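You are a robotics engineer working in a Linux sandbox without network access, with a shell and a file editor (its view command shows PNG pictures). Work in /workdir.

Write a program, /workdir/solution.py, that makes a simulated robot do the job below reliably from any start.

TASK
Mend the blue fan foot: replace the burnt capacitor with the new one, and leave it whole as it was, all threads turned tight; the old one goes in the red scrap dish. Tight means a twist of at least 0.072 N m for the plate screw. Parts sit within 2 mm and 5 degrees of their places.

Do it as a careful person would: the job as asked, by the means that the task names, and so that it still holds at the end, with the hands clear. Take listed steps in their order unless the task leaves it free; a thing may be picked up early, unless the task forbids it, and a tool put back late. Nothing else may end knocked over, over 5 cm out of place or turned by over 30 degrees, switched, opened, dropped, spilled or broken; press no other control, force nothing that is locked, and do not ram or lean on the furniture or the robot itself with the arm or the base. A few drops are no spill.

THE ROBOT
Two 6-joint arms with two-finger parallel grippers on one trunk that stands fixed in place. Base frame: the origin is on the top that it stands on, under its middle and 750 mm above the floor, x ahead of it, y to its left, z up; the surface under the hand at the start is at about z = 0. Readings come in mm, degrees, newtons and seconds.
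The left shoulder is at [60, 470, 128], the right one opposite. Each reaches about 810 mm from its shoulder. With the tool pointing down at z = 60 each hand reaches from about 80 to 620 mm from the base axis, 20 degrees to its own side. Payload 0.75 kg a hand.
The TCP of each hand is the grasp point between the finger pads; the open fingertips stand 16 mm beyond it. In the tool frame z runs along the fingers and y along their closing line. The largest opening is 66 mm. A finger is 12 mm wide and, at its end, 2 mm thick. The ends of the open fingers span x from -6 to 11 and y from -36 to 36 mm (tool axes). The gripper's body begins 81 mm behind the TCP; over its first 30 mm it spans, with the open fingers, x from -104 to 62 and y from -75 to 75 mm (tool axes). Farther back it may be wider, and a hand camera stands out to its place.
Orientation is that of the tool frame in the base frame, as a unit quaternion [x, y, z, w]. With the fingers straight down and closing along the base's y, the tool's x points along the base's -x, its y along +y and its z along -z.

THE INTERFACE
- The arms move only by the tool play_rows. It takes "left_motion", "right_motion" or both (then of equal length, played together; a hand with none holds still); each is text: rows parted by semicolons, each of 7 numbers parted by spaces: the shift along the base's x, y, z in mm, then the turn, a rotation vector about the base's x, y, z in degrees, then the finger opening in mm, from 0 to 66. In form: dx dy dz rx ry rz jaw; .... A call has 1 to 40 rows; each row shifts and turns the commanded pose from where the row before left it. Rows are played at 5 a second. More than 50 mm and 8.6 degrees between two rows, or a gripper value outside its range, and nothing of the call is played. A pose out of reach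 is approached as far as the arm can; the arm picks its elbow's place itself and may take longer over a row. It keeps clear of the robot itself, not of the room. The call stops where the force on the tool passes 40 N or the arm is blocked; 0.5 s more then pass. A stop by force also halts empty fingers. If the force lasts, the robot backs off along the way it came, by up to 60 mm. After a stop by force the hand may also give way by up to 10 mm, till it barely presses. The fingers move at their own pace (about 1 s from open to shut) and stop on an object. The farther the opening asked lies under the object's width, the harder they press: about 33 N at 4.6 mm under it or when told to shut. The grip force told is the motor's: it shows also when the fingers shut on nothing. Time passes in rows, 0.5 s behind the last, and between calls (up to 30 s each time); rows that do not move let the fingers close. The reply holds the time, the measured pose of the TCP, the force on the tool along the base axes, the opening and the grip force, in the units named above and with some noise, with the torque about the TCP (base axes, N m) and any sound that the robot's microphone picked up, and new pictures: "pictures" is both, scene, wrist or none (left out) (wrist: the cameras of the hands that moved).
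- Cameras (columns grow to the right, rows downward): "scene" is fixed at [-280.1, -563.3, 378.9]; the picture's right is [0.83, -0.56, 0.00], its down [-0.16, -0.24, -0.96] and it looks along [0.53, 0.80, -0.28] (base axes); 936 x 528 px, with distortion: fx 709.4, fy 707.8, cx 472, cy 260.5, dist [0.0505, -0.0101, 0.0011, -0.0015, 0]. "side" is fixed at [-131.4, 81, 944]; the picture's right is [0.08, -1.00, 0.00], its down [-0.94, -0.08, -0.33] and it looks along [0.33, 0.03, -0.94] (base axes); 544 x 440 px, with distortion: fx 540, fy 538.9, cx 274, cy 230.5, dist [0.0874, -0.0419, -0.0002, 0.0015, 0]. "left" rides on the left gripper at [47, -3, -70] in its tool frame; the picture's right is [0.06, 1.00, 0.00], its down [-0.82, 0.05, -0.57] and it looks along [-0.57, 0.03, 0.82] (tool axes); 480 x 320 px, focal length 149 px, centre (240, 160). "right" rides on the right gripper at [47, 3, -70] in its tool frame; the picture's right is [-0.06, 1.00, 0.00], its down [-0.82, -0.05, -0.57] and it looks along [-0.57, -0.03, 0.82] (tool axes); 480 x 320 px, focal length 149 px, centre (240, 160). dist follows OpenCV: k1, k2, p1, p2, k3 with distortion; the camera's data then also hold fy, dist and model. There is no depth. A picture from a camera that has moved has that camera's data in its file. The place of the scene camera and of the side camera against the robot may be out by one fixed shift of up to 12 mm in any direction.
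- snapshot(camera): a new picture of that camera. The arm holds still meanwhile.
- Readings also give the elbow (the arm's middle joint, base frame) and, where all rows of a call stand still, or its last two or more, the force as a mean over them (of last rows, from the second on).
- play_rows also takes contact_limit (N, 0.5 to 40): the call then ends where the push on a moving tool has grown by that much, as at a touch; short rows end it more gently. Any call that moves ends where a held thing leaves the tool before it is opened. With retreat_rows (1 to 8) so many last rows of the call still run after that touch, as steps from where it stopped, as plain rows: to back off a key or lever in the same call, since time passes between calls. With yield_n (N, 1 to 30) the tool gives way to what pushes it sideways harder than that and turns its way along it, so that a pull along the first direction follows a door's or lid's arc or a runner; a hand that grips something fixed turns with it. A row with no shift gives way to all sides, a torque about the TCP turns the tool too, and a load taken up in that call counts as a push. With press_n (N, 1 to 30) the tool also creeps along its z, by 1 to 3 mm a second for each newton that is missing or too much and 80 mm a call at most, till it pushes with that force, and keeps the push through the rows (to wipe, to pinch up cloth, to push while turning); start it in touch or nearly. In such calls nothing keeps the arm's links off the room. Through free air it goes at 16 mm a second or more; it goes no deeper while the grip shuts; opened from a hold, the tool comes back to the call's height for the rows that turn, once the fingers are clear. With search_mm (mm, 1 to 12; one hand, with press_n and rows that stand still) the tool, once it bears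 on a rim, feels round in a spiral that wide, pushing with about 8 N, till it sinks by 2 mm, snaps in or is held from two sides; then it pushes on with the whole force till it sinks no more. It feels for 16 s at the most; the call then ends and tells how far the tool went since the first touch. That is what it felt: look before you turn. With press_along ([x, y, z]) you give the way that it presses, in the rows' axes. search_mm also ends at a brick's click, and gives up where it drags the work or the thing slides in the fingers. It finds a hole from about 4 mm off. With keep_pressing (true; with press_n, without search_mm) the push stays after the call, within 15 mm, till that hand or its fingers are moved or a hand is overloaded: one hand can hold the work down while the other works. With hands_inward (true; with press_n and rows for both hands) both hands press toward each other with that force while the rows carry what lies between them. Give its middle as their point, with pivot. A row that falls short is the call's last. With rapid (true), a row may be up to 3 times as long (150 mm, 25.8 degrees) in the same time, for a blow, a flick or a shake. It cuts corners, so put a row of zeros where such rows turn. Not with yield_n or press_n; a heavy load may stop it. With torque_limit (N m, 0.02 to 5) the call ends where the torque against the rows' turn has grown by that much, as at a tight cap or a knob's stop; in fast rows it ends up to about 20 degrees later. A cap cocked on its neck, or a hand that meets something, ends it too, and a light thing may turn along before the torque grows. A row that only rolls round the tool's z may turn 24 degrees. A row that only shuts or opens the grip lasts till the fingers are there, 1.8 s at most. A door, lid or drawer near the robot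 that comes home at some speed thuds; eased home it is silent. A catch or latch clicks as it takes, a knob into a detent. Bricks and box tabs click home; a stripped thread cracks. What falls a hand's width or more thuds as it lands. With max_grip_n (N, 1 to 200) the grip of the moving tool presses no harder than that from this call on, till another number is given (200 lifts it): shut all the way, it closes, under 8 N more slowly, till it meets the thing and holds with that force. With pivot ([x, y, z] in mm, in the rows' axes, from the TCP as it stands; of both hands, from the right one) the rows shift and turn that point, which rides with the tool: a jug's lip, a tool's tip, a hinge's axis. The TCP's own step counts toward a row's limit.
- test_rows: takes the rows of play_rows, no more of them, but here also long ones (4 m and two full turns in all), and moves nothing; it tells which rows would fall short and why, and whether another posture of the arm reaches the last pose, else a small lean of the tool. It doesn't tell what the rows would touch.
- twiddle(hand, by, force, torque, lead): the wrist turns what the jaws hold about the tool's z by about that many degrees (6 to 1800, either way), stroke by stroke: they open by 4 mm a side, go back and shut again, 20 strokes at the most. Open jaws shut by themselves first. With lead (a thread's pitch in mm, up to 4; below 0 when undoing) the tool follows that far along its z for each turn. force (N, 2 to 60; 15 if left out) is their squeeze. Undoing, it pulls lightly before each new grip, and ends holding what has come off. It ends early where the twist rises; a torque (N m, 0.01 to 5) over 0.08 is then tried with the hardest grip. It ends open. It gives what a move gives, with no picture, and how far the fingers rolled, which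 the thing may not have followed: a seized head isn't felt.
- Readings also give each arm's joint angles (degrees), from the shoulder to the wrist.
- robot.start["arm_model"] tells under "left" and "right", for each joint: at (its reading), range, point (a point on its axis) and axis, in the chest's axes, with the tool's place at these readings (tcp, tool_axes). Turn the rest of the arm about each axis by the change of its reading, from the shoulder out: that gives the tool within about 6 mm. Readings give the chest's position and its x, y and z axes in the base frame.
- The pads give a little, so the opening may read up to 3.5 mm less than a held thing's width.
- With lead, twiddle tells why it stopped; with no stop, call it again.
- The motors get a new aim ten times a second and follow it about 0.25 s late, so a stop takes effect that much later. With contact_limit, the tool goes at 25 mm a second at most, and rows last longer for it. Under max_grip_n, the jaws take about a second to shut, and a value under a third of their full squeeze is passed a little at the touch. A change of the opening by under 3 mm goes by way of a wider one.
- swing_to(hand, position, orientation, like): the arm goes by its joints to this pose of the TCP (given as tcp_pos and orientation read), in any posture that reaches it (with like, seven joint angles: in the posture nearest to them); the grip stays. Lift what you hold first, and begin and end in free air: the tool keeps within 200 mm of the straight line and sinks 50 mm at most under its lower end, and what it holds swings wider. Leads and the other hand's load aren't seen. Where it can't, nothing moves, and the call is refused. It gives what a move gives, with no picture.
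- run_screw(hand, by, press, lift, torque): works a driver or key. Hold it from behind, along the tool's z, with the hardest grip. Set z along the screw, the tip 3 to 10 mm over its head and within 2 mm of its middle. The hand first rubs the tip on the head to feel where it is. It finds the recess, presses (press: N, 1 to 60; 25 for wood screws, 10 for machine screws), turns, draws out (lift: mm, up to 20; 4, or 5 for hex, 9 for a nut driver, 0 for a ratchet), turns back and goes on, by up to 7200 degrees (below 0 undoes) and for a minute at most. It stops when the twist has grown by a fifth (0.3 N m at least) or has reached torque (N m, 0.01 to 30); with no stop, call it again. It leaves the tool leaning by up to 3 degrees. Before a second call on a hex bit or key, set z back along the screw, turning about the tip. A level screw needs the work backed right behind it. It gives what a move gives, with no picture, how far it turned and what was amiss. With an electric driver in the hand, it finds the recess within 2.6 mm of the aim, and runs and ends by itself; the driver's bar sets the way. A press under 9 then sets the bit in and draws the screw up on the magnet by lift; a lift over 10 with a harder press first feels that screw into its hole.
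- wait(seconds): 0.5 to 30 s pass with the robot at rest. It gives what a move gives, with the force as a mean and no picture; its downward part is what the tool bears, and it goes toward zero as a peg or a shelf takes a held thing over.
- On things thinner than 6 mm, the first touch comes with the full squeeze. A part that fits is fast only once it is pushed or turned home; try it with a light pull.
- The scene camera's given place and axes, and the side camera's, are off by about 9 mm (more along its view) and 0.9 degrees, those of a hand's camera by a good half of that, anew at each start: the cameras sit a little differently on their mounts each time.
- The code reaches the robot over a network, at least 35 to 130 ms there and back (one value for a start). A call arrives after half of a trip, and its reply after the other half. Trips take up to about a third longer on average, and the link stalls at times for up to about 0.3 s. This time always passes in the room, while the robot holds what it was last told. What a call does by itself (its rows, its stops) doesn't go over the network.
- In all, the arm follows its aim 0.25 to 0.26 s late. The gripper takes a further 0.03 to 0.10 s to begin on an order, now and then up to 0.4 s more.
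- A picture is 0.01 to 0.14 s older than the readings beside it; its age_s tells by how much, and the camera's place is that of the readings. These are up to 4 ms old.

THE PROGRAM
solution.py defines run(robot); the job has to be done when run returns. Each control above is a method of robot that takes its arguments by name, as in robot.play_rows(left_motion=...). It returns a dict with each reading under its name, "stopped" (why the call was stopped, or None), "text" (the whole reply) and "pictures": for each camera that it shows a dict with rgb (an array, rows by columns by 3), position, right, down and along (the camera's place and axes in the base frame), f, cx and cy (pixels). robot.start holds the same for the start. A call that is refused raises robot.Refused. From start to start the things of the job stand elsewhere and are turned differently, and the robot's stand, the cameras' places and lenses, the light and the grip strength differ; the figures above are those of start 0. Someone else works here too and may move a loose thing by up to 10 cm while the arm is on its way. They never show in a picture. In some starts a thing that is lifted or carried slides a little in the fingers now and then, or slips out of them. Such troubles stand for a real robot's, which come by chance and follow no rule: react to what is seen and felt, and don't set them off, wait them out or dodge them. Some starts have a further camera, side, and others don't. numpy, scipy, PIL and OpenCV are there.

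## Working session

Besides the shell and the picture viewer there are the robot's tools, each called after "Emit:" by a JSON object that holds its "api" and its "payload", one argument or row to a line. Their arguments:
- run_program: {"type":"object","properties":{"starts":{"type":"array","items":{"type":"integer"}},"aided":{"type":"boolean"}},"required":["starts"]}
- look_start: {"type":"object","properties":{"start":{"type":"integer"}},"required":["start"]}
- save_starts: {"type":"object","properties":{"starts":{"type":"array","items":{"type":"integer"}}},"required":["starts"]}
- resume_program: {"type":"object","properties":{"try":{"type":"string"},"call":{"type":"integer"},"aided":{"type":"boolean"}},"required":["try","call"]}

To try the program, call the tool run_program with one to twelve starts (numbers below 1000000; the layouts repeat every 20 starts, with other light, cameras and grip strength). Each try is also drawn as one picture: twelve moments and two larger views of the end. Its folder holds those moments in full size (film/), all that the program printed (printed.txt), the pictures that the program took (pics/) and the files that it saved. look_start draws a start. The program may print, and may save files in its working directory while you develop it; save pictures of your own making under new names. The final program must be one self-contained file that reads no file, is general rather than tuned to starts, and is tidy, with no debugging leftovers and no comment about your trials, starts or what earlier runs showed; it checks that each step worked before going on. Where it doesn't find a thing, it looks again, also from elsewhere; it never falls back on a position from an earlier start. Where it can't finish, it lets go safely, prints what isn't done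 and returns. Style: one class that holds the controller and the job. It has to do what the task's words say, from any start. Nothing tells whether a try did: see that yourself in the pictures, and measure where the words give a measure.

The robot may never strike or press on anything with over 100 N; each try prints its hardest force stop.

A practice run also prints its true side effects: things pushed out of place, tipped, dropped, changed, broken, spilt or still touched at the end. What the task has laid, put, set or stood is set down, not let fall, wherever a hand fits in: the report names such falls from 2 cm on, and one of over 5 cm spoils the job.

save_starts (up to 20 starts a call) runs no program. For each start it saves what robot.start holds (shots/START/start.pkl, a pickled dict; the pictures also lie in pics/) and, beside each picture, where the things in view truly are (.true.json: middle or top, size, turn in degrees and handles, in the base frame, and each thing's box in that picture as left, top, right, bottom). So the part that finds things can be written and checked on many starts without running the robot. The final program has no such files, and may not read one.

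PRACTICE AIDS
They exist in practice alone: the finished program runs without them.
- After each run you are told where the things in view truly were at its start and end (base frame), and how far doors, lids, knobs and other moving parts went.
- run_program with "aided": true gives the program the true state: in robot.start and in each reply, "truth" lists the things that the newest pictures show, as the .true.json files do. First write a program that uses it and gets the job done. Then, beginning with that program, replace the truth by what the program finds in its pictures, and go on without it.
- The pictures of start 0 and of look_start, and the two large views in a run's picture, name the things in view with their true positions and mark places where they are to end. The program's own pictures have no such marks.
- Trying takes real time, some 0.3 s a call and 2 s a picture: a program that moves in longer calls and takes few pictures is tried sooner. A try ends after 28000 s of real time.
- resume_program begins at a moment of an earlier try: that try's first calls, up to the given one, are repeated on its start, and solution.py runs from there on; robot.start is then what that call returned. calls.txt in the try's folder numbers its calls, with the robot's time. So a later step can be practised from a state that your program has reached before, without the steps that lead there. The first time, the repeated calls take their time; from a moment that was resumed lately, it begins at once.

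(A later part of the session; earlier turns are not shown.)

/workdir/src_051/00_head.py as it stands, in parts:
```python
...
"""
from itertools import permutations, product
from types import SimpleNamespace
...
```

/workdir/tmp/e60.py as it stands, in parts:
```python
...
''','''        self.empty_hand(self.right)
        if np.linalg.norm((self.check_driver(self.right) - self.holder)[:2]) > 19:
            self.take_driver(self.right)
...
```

```bash
cd /workdir && sed -i 's/from itertools import permutations, product/from itertools import product/' src/00_head.py && sed -i 's/self.holder)\[:2\]) > 19:/self.holder)[:2]) > 11:/' src/80_job.py && ./mk.sh && python3 chk.py clean.py; grep -n "> 11" clean.py; sed -n 308,322p src/00_head.py; sed -n '60,$p' src/20_sight.py | grep -v 'dbg('; cat src/40_screws.py src/50_plate.py | grep -v 'dbg('
```

```text
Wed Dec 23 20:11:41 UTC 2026
no attr set() | once []
long []
1398:        if np.linalg.norm((self.check_driver(self.right) - self.holder)[:2]) > 11:
        self.robot = robot
        self.reply = robot.start
        self.right = self.make_arm("right", -1)
        self.left = self.make_arm("left", 1)
        self.holder = None  # The mouth of the screwdriver's holder.
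        self.holder_top = CAP_Z  # How high it stands, with the screwdriver or without.
        self.handle_width = None  # The opening when the screwdriver's tip was last seen; a slide changes it.
        self.dish = None
        self.socket = SOCKET  # The way round in which the new capacitor goes in.
        self.plate = None  # Its pose while it is off the foot.
        self.plate_level = None  # The height at which the fingertips meet the seated plate.
        self.tray_shift = 0.0
        self.slip = None  # The two ends of the way on which a load was lost.
        self.sounds = ""


    @staticmethod
    def find_foot(view):
        """Search a whole picture for the blue rim; gives the camera's rough pose in the work frame."""
        cell, half = 3.0, 34
        x, y = np.mgrid[-half:half + 1, -half:half + 1] * cell
        kernels = {}
        for yaw in range(-16, 17, 4):
            local = abs(place(frame(turn=(0, 0, -yaw)), np.stack([x, y, 0 * x], -1))[..., :2]) - 50
            depth = np.linalg.norm(np.maximum(local, 0), axis=2) + np.minimum(local.max(2), 0) - 27.5
            ring, inside, outside = np.exp(-0.5 * (depth / 3) ** 2), abs(depth + 16) < 8, abs(depth - 18) < 7
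            kernels[yaw] = np.float32(ring / ring.sum() - 0.5 * inside / inside.sum() - 0.5 * outside / outside.sum())
        x, y = np.mgrid[-30:420:cell, -330:380:cell]
        table, best = np.stack([x, y, np.full(x.shape, RIM_Z)], -1), (-np.inf, None)
        for rise, roll, pitch in np.mgrid[-10:11:10, -9:10:3, -9:10:3].reshape(3, -1).T:
            camera = nudge(view.camera, np.array([0, 0, rise, roll, pitch, 0.0]))
            pixels = project(view, camera, table).astype(np.float32)
            plan = cv2.remap(view.blue, pixels[..., 0], pixels[..., 1], cv2.INTER_LINEAR)
            for yaw, kernel in kernels.items():
                _, score, _, (j, i) = cv2.minMaxLoc(cv2.matchTemplate(plan, kernel, cv2.TM_CCORR))
                if score > best[0]:
                    foot = frame(table[i + half, j + half] * [1, 1, 0], (0, 0, yaw))
                    best = score, np.linalg.inv(foot) @ camera
        return best[1]

    @staticmethod
    def fit_rim(view, camera, prior):
        """Fit the camera's pose to the rim. Gives the step to it, its information and the share of edges that agree."""
        outer, outward = rounded_square(80, 30, RIM_Z)
        tangents, middle, x = np.cross([0, 0, 1], outward), outer - 2.5 * outward, np.zeros(6)
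        for reach in (14, 8, 4):
            guess, steps = nudge(camera, x), np.arange(-reach - 5, reach + 5.1, 0.5)
            blue = sample(view.blue, project(view, guess, middle[:, None] + steps[:, None] * outward[:, None]))
            ridge = (blue[:, 8:-12] + blue[:, 12:-8] - blue[:, :-20] - blue[:, 20:]) / 2
            found, normals = edge_pixels(view, guess, middle + steps[10 + ridge.argmax(1), None] * outward, tangents)
            good = (ridge.max(1) > 0.25) & (sample(view.free, found) > 0.99)
            x = robust_step(lambda s: ((project(view, nudge(camera, s), middle) - found) * normals).sum(1)[good]
                            * 4 / reach, x, prior)[0]
        points, off_rim = np.vstack([outer, outer - 5 * outward]), np.vstack([outward, -outward])
        tangents, is_outer = np.vstack([tangents, tangents]), np.arange(len(points)) < len(outer)
        for reach in (2.5, 1.5, 1.5):
            guess = nudge(camera, x)
            pixels, normals = edge_pixels(view, guess, points, tangents)
            width = ((project(view, guess, points - 2.5 * off_rim) - pixels) * normals).sum(1, keepdims=True)
            normals *= np.sign(width)
            width = np.minimum(abs(width), 2.5)
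            darker = sample(view.light, pixels + width * normals) < sample(view.light, pixels - 1.5 * normals)
            normals[darker & is_outer] *= -1
            found, slope = find_edges(view.light, pixels, normals, reach)
            visible = sample(view.free, pixels) > 0.99
            good = visible & (slope > 3)
            weight = (np.clip(slope / 15, 0.3, 1) * np.clip(width[:, 0] / 2, 0.3, 1))[good] * 5 / reach
            x, misses, information = robust_step(
                lambda s: ((project(view, nudge(camera, s), points) - found) * normals).sum(1)[good] * weight, x, prior)
        return x, information, np.sum(abs(misses / weight) < 0.75) / max(visible.sum(), 120)

    @staticmethod
    def fit_bosses(view, camera, prior):
        """Like fit_rim, for the open foot: by the four screw bosses and the rim's outer edge."""
        bosses, spots, x = [], [], np.zeros(6)
        for boss in SCREWS + [0, 0, BOSS_Z]:
            spot, score = find_ring(view, boss, 8, 2.6, 6.8)
            if score > 0.4 and sample(view.free, project(view, camera, circle(6, spot))).min() > 0.5:
                bosses.append(boss)
                spots.append(project(view, camera, spot))
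        if len(bosses) < 2:
            return x, prior, 0.0
        x = robust_step(lambda s: (project(view, nudge(camera, s), bosses) - spots).ravel() / 2, x, prior / 4)[0]
        points, outward = rounded_square(80, 30, RIM_Z)
        points = np.vstack([points] + [circle(size, boss, 12) for boss in bosses for size in (2.6, 6.8)])
        tangents = np.cross([0, 0, 1], np.vstack([outward] + [circle(1, 0, 12)] * 2 * len(bosses)))
        for reach in (2.5, 1.5, 1.5):
            pixels, normals = edge_pixels(view, nudge(camera, x), points, tangents)
            found, slope = find_edges(view.colour, pixels, normals, reach)
            visible = sample(view.free, pixels) > 0.99
            good = visible & (slope > 3)
            weight = np.clip(slope / 15, 0.3, 1)[good] * 5 / reach
            x, misses, information = robust_step(
                lambda s: ((project(view, nudge(camera, s), points) - found) * normals).sum(1)[good] * weight, x, prior)
        return x, information, np.sum(abs(misses / weight) < 0.75) / max(visible.sum(), 120)

    def unsettle(self, shift=1.0, turn=0.6):
        """Note that the foot may have shifted and turned by about this much."""
        for arm in (self.left, self.right):
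            swivel = np.zeros(9)
            swivel[0], swivel[6:] = 1, np.radians(np.cross(arm.axes[0], arm.points[0] + arm.offsets[6:]))
            arm.doubt += turn ** 2 * np.outer(swivel, swivel) + np.diag([0] * 6 + [shift, shift, 0]) ** 2

    def look(self, arm):
        """Take a picture and correct the arm's offsets by the foot in it; view.agreed tells how well it fitted."""
        view = self.picture(arm)
        tool = self.pose(arm)
        arm.doubt += np.diag([0.02, 0.01, 0.01, 0.02, 0.02, 0.05, 0.3, 0.3, 0.05]) ** 2
        lever = np.eye(6)
        lever[:3, 3:] = np.radians(np.cross(np.eye(3), view.camera[:3, 3] - tool[:3, 3])).T
        slopes = lever @ np.c_[self.forward(arm, arm.joints + arm.offsets[:6])[1], np.eye(6)[:, :3]]
        expected = slopes @ arm.doubt @ slopes.T + np.diag(POSE_SCATTER ** 2)
        fit = self.fit_rim if self.plate is None else self.fit_bosses
        step, information, view.agreed = fit(view, view.camera, np.linalg.inv(expected + np.eye(6)))
        view.surprise = np.linalg.solve(lever, step)
        if view.agreed > 0.6:
            gain = arm.doubt @ slopes.T @ np.linalg.inv(expected + 6 * np.linalg.inv(information))
            arm.offsets += gain @ step
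            arm.doubt -= gain @ slopes @ arm.doubt
            view.camera = self.pose(arm) @ arm.mount
        return view

    # ------------------------------------------------------------------ the screws, by hand

    @staticmethod
    def roll_steps(arm, pivot, angles):
        """Steps that roll the hand to these angles about a pivot in its own frame; above zero tightens."""
        poses = [arm.command @ pivot @ frame(turn=(0, 0, angle)) @ np.linalg.inv(pivot) for angle in (0, *angles)]
        return [gap(*pair) for pair in zip(poses[1:], poses)]

    def pinch_screw(self, arm, screw, yaw, rise):
        """Take hold of a screw's head that stands this far out."""
        for aside in PECKS[:4]:
            self.unsettle()
            self.inspect(arm)
            grip = upright(screw + aside + [0, 0, arm.level + TIP + rise], yaw) @ frame((-PAD_X, 0, 0))
            if self.grasp(arm, grip, 26, HEAD_WIDTH):
                short = self.pose(arm)[2, 3] - grip[2, 3]
                arm.level += short if short > 0.7 else 0
                return
            rise = max(rise - 1.5, -1)
        raise RuntimeError("a screw's head can't be gripped")

    def twirl(self, arm, strokes, rise):
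        """Give the pinched head a round of strokes, with the fingertips just over the plate; False if it is lost."""
        clear = self.pose(arm)[2, 3] - TIP - arm.level
        angles, jaws = zip(*strokes)
        steps = self.roll_steps(arm, frame((PAD_X - 0.8, 0, 0)), angles)
        scraping = clear < min(rise + 1, -0.2) and arm.force[2] > 3.5
        steps[1][2] += 1.5 if scraping else np.clip(0.5 * (rise - clear), -1, 0.5)
        return self.play(arm, list(zip(steps, jaws)), rapid=True) and abs(arm.opening - HEAD_WIDTH) < 1.5

    def spin_screw(self, screw, rounds):
        """Twirl a screw with the hand on its side. A head that is run home may twist out of the fingers."""
        arm, rounds = self.use(self.left if screw[1] > 0 else self.right), list(rounds)
        yaw = -20 * arm.side + (STROKE if rounds[0] in UNDO else -STROKE) / 2
        for _ in range(8):
            self.pinch_screw(arm, screw, yaw, rounds[0][1])
            while rounds and self.twirl(arm, *rounds[0]):
                rounds.pop(0)
            self.set_jaw(arm, 22 if arm.opening > 2 else 0)
            self.move(arm, raised(self.pose(arm), 30), learn=False)
            self.swing(arm, arm.joints)
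            if rounds in ([], RUN_IN[-1:]):
                return
            arm.level -= 0.4
        raise RuntimeError("a screw keeps slipping out of the fingers")
    # ------------------------------------------------------------------ the plate

    def feel_plate(self, arm):
        """The height, by the joints alone, at which the fingertips meet the plate beside its rib."""
        grip = SEAT @ RIB_GRIP
        self.travel(arm, raised(grip, 20), 34)
        self.move(arm, raised(grip, 7), 10)
        push = self.touch_down(arm, raised(grip, -9)[:3, 3], 3)
        level = self.forward(arm, arm.joints)[0][2, 3]
        self.release(arm, push, 34)
        return level

    def grip_plate(self, arm, pose):
        require(self.grasp(arm, pose @ RIB_GRIP, 34, RIB_WIDTH), "the plate's rib can't be gripped")
        self.hold(arm, RIB_GRIP)

    def free_plate(self, arm):
        """Lift the plate out of its seat and aside; False if the foot holds it back or comes along."""
        self.unsettle()
        self.inspect(arm)
        self.grip_plate(arm, SEAT)
        self.steer(arm, raised(self.held(arm), 12)[:3, 3], 3)
        self.shift(arm, (-18, 0, 2))
        view = self.picture(arm)
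        rim = sample(view.blue, project(view, view.camera, filled((70, 0, RIM_Z), (86, 40, RIM_Z), 1))).mean()
        if rim < 0.18 or self.held(arm)[0, 3] > -7:
            self.shift(arm, (18, 0, -2))
            self.seat_plate(arm)
        return arm.load is not None

    def survey(self, arm, ends, height):
        """Pictures from above a stretch, taken from either side of it in turn."""
        views = []
        for index, spot in enumerate(np.linspace(*ends, int(np.linalg.norm(ends[1] - ends[0]) / 100) + 2)):
            above = upright((spot[0] + 30 * (-1) ** index, spot[1] + 15 * arm.side, height), -90 * arm.side)
            self.travel(arm, above, 66, (height, OVERHEAD_Z))
            views.append(self.picture(arm))
        return views

    def find_plate(self, arm, ends):
        """Search for the plate along a stretch, wider and from higher up if need be."""
        for height, margin in ((190, 30), (240, 110)):
            views = self.survey(arm, ends, height)
            spots = filled((*ends.min(0)[:2] - margin, 0), (*ends.max(0)[:2] + margin, 0), 20)[::2]
            fits = [fit_body(views, lying_plate(spot), PLATE[:2], (8, 8, 5, 4, 4, 4), NARROWING) for spot in spots]
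            pose, agreed = max(fits, key=lambda fit: fit[1])
            if agreed > 0.5:
                return pose
        raise RuntimeError("the plate isn't found")

    def approach_plate(self, arm):
        """Bring the hand over the loose plate and see just where it lies; it may have fallen into its seat."""
        if self.slip is not None:
            self.plate = self.find_plate(arm, self.slip)
        for _ in range(3):
            self.travel(arm, self.plate @ frame((0, 20, 70)) @ RIB_GRIP, 66)
            pose, agreed = fit_body([self.picture(arm)], self.plate, PLATE[:2], (5, 5, 3, 2, 2, 3), NARROWING)
            self.plate = pose if agreed > 0.55 else self.find_plate(arm, np.tile(pose[:3, 3], (2, 1)))
            if agreed > 0.55:
                break
        if np.abs(self.plate[:2, 3]).max() < 3:
            self.plate = self.slip = None

    def pick_plate(self, arm):
        """Take the plate if it is off its seat, and lift it till its screws hang free."""
        if arm.load is None and (self.plate is not None or self.slip is not None):
            self.approach_plate(arm)
            if self.plate is not None:
                self.grip_plate(arm, self.plate)
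                self.steer(arm, raised(self.held(arm), 12)[:3, 3], 3)

    def carry_plate(self, arm, goal):
        """Bring the plate over a place, high enough for its screws to clear the rim."""
        self.shift(arm, (0, 0, CARRY_Z - self.held(arm)[2, 3]))
        self.see_load(arm, PLATE, 3)
        self.carry(arm, raised(goal, CARRY_Z - goal[2, 3]))
        self.see_load(arm, PLATE, 3)

    def seat_plate(self, arm):
        """Let the plate down into the rim. Swirling it drags the tip of each screw into its boss."""
        middle = SEAT[:3, 3]
        self.steer(arm, middle + [0, 0, 10], 2)
        for height, radius in ((6, 2.5), (4, 4.5), (2, 3)):
            if self.held(arm)[2, 3] > PLATE_Z + height + 0.6:
                self.steer(arm, middle + [0, 0, height], 1.2)
            self.swirl(arm, middle, radius)
        push = self.touch_down(arm, middle - [0, 0, 8], 3)
        self.swirl(arm, middle, 2.5)
        self.plate = None
        self.release(arm, push, 22)

    def take_plate_off(self):
        """Rest the plate across a corner of the tray, where its screws can hang down."""
        arm = self.use(self.left)
        if self.dish is None:
            self.find_dish(arm)
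        self.pick_plate(arm)
        if arm.load is None and not self.free_plate(arm):
            for screw in SCREWS[::-1]:
                self.spin_screw(screw, UNDO[-2:])
            raise RuntimeError("a screw still held the plate")
        self.plate = frame((-97 * np.sign(self.dish[0, 3]), 232, 16))
        self.carry_plate(arm, self.plate)
        self.release(arm, self.lower(arm, self.plate), 22)

    def put_plate_back(self):
        arm = self.use(self.left)
        if arm.load is None and self.slip is None:
            self.unsettle()
            self.inspect(arm)
            self.move(arm, upright((0, 0, 90), -90), 10)
            self.look(arm)
        self.pick_plate(arm)
        if arm.load is None:
            self.grip_plate(arm, raised(SEAT, 2))
        else:
            self.carry_plate(arm, SEAT)
        self.seat_plate(arm)
        require(self.feel_plate(arm) < self.plate_level + 1.2, "the plate stands proud of its seat")
```

```bash
cd /workdir && grep -v 'dbg(' src/60_capacitor.py; cat src/90_tail.py
```

```text
    # ------------------------------------------------------------------ the capacitors

    def see_capacitor(self, view, near, reach):
        """The likeliest pose within reach of the new capacitor, darker and cooler than the ground; and its score."""
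        red, green, blue = cv2.split(np.log(view.colour + 10))
        cool = blue - 0.3 * red - 0.9 * green
        grey = view.free * (abs(blue - red - 0.13) < 0.22) * (abs(green - red - 0.03) < 0.1) * (green < 4.75)
        grey *= 1 - cover(view, FOOT)
        if self.plate is not None:
            grey *= 1 - cover(view, place(self.plate, PLATE[0]))
        if self.holder is not None:
            grey *= 1 - cover(view, np.vstack([circle(19, self.holder + [0, 0, z]) for z in (25, 130)]))
        layers, local, best = cv2.merge([cool, cool ** 2, grey]), grid(reach + 25, 1.5), (None, 0.0)
        for yaw in range(0, 180, 9):
            middle = frame((*near[:2], 0), (0, 0, yaw))
            places, toward = place(middle, local), place(np.linalg.inv(middle), view.camera[:3, 3]) - local
            places[..., 2] += MAT_Z * (2 * abs(places[..., :2]) < TRAY).all(2)
            ground, top = top_view(view, cool, places), top_view(view, layers, places + [0, 0, CAPACITOR[2]])
            mean, square, share = cv2.split(cv2.blur(top, (7, 23)))
            sides = mean - np.array([
                np.where(sign * toward[..., axis] > CAPACITOR[axis] / 2,
                         *(np.roll(cv2.blur(plan, strip), -sign * out, axis) for plan in (ground, top[..., 0])))
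                for axis, strip, out in ((0, (9, 3), 14), (1, (3, 23), 7)) for sign in (-1, 1)])
            score = (sides.min(0) + sides.mean(0)) / (2 * np.sqrt(abs(square - mean ** 2)) + 0.03)
            score *= (share > 0.85) & (sides.min(0) > 0.01) & (abs(places[..., 0] - 30) < 147)
            score *= np.linalg.norm(local, axis=2) < reach
            _, peak, _, (j, i) = cv2.minMaxLoc(score)
            if peak > best[1]:
                best = frame(places[i, j] + [0, 0, CAPACITOR[2] / 2], (0, 0, yaw)), peak
        return best

    def plan_grip(self, pose, goals):
        """The arm, grip, width and goal that move a capacitor from its pose to one of the goals with most room."""
        def room(arm, tool, jaw):
            postures = [self.joints_for(arm, raised(tool, height)) for height in (0, 70)]
            if any(joints is None or abs(joints[2] - 82) > 57 or abs(joints[5]) > 168 for joints in postures):
                return -np.inf
            return min(self.clearance(arm, postures[0], jaw), self.clearance(arm, postures[1], 66), 12,
                       postures[1][2] / 4)
        best = 0, None
        for rise, tilt, turn in product((3, 7), (0, -15, 15, -30, 30, -45, 45), (0, 180, 90, 270)):
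            grip = frame((0, 0, rise), (0, 0, turn)) @ frame(turn=(0, 180 + tilt, 0)) @ frame((-PAD_X, 0, 2 - TIP))
            width = CAPACITOR[0] if turn % 180 else CAPACITOR[1]
            merit = 14 - abs(tilt) / 12 - width / 7 - rise / 2
            for arm, goal in product((self.left, self.right), goals):
                if merit + 12 > best[0]:
                    least = min(room(arm, pose @ grip, width + 15), room(arm, goal @ grip, width + 11))
                    if least > 1 and merit + least > best[0]:
                        best = merit + least, (arm, grip, width, goal)
        require(best[1], "no hand gets at the capacitor")
        return best[1]

    def find_dish(self, arm):
        for x, y in ((0, 150), (30, 215), (90, 90), (-40, 90), (60, 280)):
            self.travel(arm, upright((x, y, 250), -90), arm.jaw if arm.load is not None else 66)
            view = self.picture(arm)
            for pose, *sizes in patches(view, view.red > 0.06, 24):
                if np.abs(np.subtract(sizes, DISH)).max() < 15:
                    self.dish = pose
                    return
        raise RuntimeError("the red dish isn't found")

    def pull_old_capacitor(self, arm, helper):
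        """Pull the burnt capacitor with one hand while the other holds the foot down."""
        self.unsettle()
        self.inspect(arm)
        grip = frame((0, 0, 38.5), (-30, 0, 0)) @ upright((0, 0, 0), -90) @ frame((-PAD_X, 0, -10))
        self.move(arm, frame((0, 200, 120)) @ grip, jaw=34)
        self.inspect(helper)
        wall = frame((-77.5, -45, 42), (25, 0, 0)) @ upright((0, 0, 0), 90) @ frame((-PAD_X, 0, 0))
        self.move(helper, raised(wall, 43), jaw=30)
        self.move(helper, raised(wall, 5), 10, learn=False)
        self.set_jaw(helper, 0)
        require(helper.opening > 2, "the foot can't be held down")
        require(self.grasp(arm, grip, 34, CAPACITOR[1]), "the burnt capacitor can't be gripped")
        self.hold(arm, np.linalg.inv(SOCKET) @ grip)
        self.move(arm, raised(self.pose(arm), 24), 3, learn=False)
        self.carry(arm, raised(SOCKET, 50), 15)
        self.set_jaw(helper, 30)
        self.move(helper, raised(wall, 60), learn=False)
        self.park(helper)

    def scrap_old_capacitor(self):
        arm = self.use(self.left)
        if arm.load is None:
            self.pull_old_capacitor(arm, self.right)
        for _ in range(3):
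            goal = frame(np.r_[self.dish[:2, 3], DISH_Z + CAPACITOR[2] / 2] - SOCKET[:3, 3]) @ SOCKET
            self.carry(arm, raised(goal, 57))
            view = self.picture(arm)
            floor = project(view, view.camera, circle(24, np.r_[goal[:2, 3], DISH_Z]))
            visible = sample(view.free * (1 - cover(view, place(self.held(arm), 1.2 * BLOCK[0]))), floor) > 0.5
            if np.mean(sample(view.red, floor[visible]) > 0.04) > 0.8:
                self.release(arm, self.lower(arm, goal), 28)
                return
            self.find_dish(arm)
        raise RuntimeError("the red dish doesn't stay in one place")

    def spot_capacitor(self, arm, near, trust=0.0):
        """Fit the new capacitor close to a pose, or None. With trust, its outline there suffices: its top may gleam."""
        view = self.picture(arm)
        pose, score = max(self.see_capacitor(view, near[:3, 3], 30), (near, trust), key=lambda found: found[1])
        if score < 2.2:
            return None
        pose = min((pose, pose @ frame(turn=(0, 0, 180))), key=lambda p: abs(gap(p, near)[5]))
        pose, agreed = fit_body([view], pose, BLOCK, (2, 2, 0.5, 0.1, 0.1, 5), (2.5, 1.5, 1.5))
        return pose if agreed * score > 1.5 else None

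    def scout_capacitor(self, arm, x, y):
        """Look for the new capacitor round a place, then from straight above what seems to be it; None if it isn't."""
        self.travel(self.use(arm), upright((x, y, OVERHEAD_Z if abs(y) > 100 else 170), -90 * arm.side), 66)
        pose, score = self.see_capacitor(self.picture(arm), (x, y), 150)
        for height in (150, OVERHEAD_Z) if score > 1.4 else ():
            above = upright((*pose[:2, 3], height), -90 * arm.side) @ frame((-40, 0, 0))
            joints = self.joints_for(arm, above)
            if joints is not None and self.clearance(arm, joints, 66) > 12:
                self.travel(arm, above)
                return self.spot_capacitor(arm, pose)
        return self.spot_capacitor(arm, pose) if score > 2.2 else None

    def pick_capacitor(self):
        """Search the table for the new capacitor and pick it up."""
        for scout, x, y in 2 * ((self.left, 40, 130), (self.left, 110, 30), (self.right, 10, -150),
                                (self.right, 100, -60), (self.right, -20, -240), (self.left, 60, 230)):
            pose = self.scout_capacitor(scout, x, y)
            if pose is None:
                continue
            for height in (70, 35):
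                arm, grip, width, self.socket = self.plan_grip(pose, [SOCKET, SOCKET @ frame(turn=(0, 0, 180))])
                self.travel(self.use(arm), raised(pose @ grip, height), 66)
                seen = self.spot_capacitor(arm, pose, trust=2.7)
                pose = pose if seen is None else seen
            if seen is not None and self.grasp(arm, pose @ grip, width + 15, width):
                self.hold(arm, grip)
                self.move(arm, raised(self.pose(arm), 70), 15)
                return
        raise RuntimeError("the new capacitor isn't found")

    def plug_in(self, arm, point):
        """Push the capacitor down at a point and let go once it has snapped in; False if it doesn't."""
        self.sounds = ""
        self.steer(arm, point + [0, 0, 13])
        push = self.touch_down(arm, point - [0, 0, 7]) + 7
        self.press(arm, 7)
        if "snap" in self.sounds:
            self.release(arm, push, arm.opening + 12)
        else:
            self.press(arm, -push)
        return arm.load is None

    def fit_new_capacitor(self):
        if self.left.load is None and self.right.load is None:
            self.pick_capacitor()
        arm, goal = self.right if self.left.load is None else self.left, self.socket
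        self.travel(arm, raised(goal, 55) @ np.linalg.inv(arm.load))
        self.unsettle()
        self.inspect(arm)
        self.see_load(arm, BLOCK, 0.15)
        self.travel(arm, raised(goal, 50) @ np.linalg.inv(arm.load))
        self.look(arm)
        self.carry(arm, raised(goal, 25), 15)
        for aside in sorted(product((0, 3, -3), (0, 3, -3), [0]), key=np.linalg.norm):
            if self.plug_in(arm, goal[:3, 3] + aside):
                return
        self.carry(arm, raised(goal, 25), 10, learn=False)
        self.empty_hand(arm)
        raise RuntimeError("the new capacitor doesn't snap into its socket")

def run(robot):
    FanFootRepair(robot).run()
```

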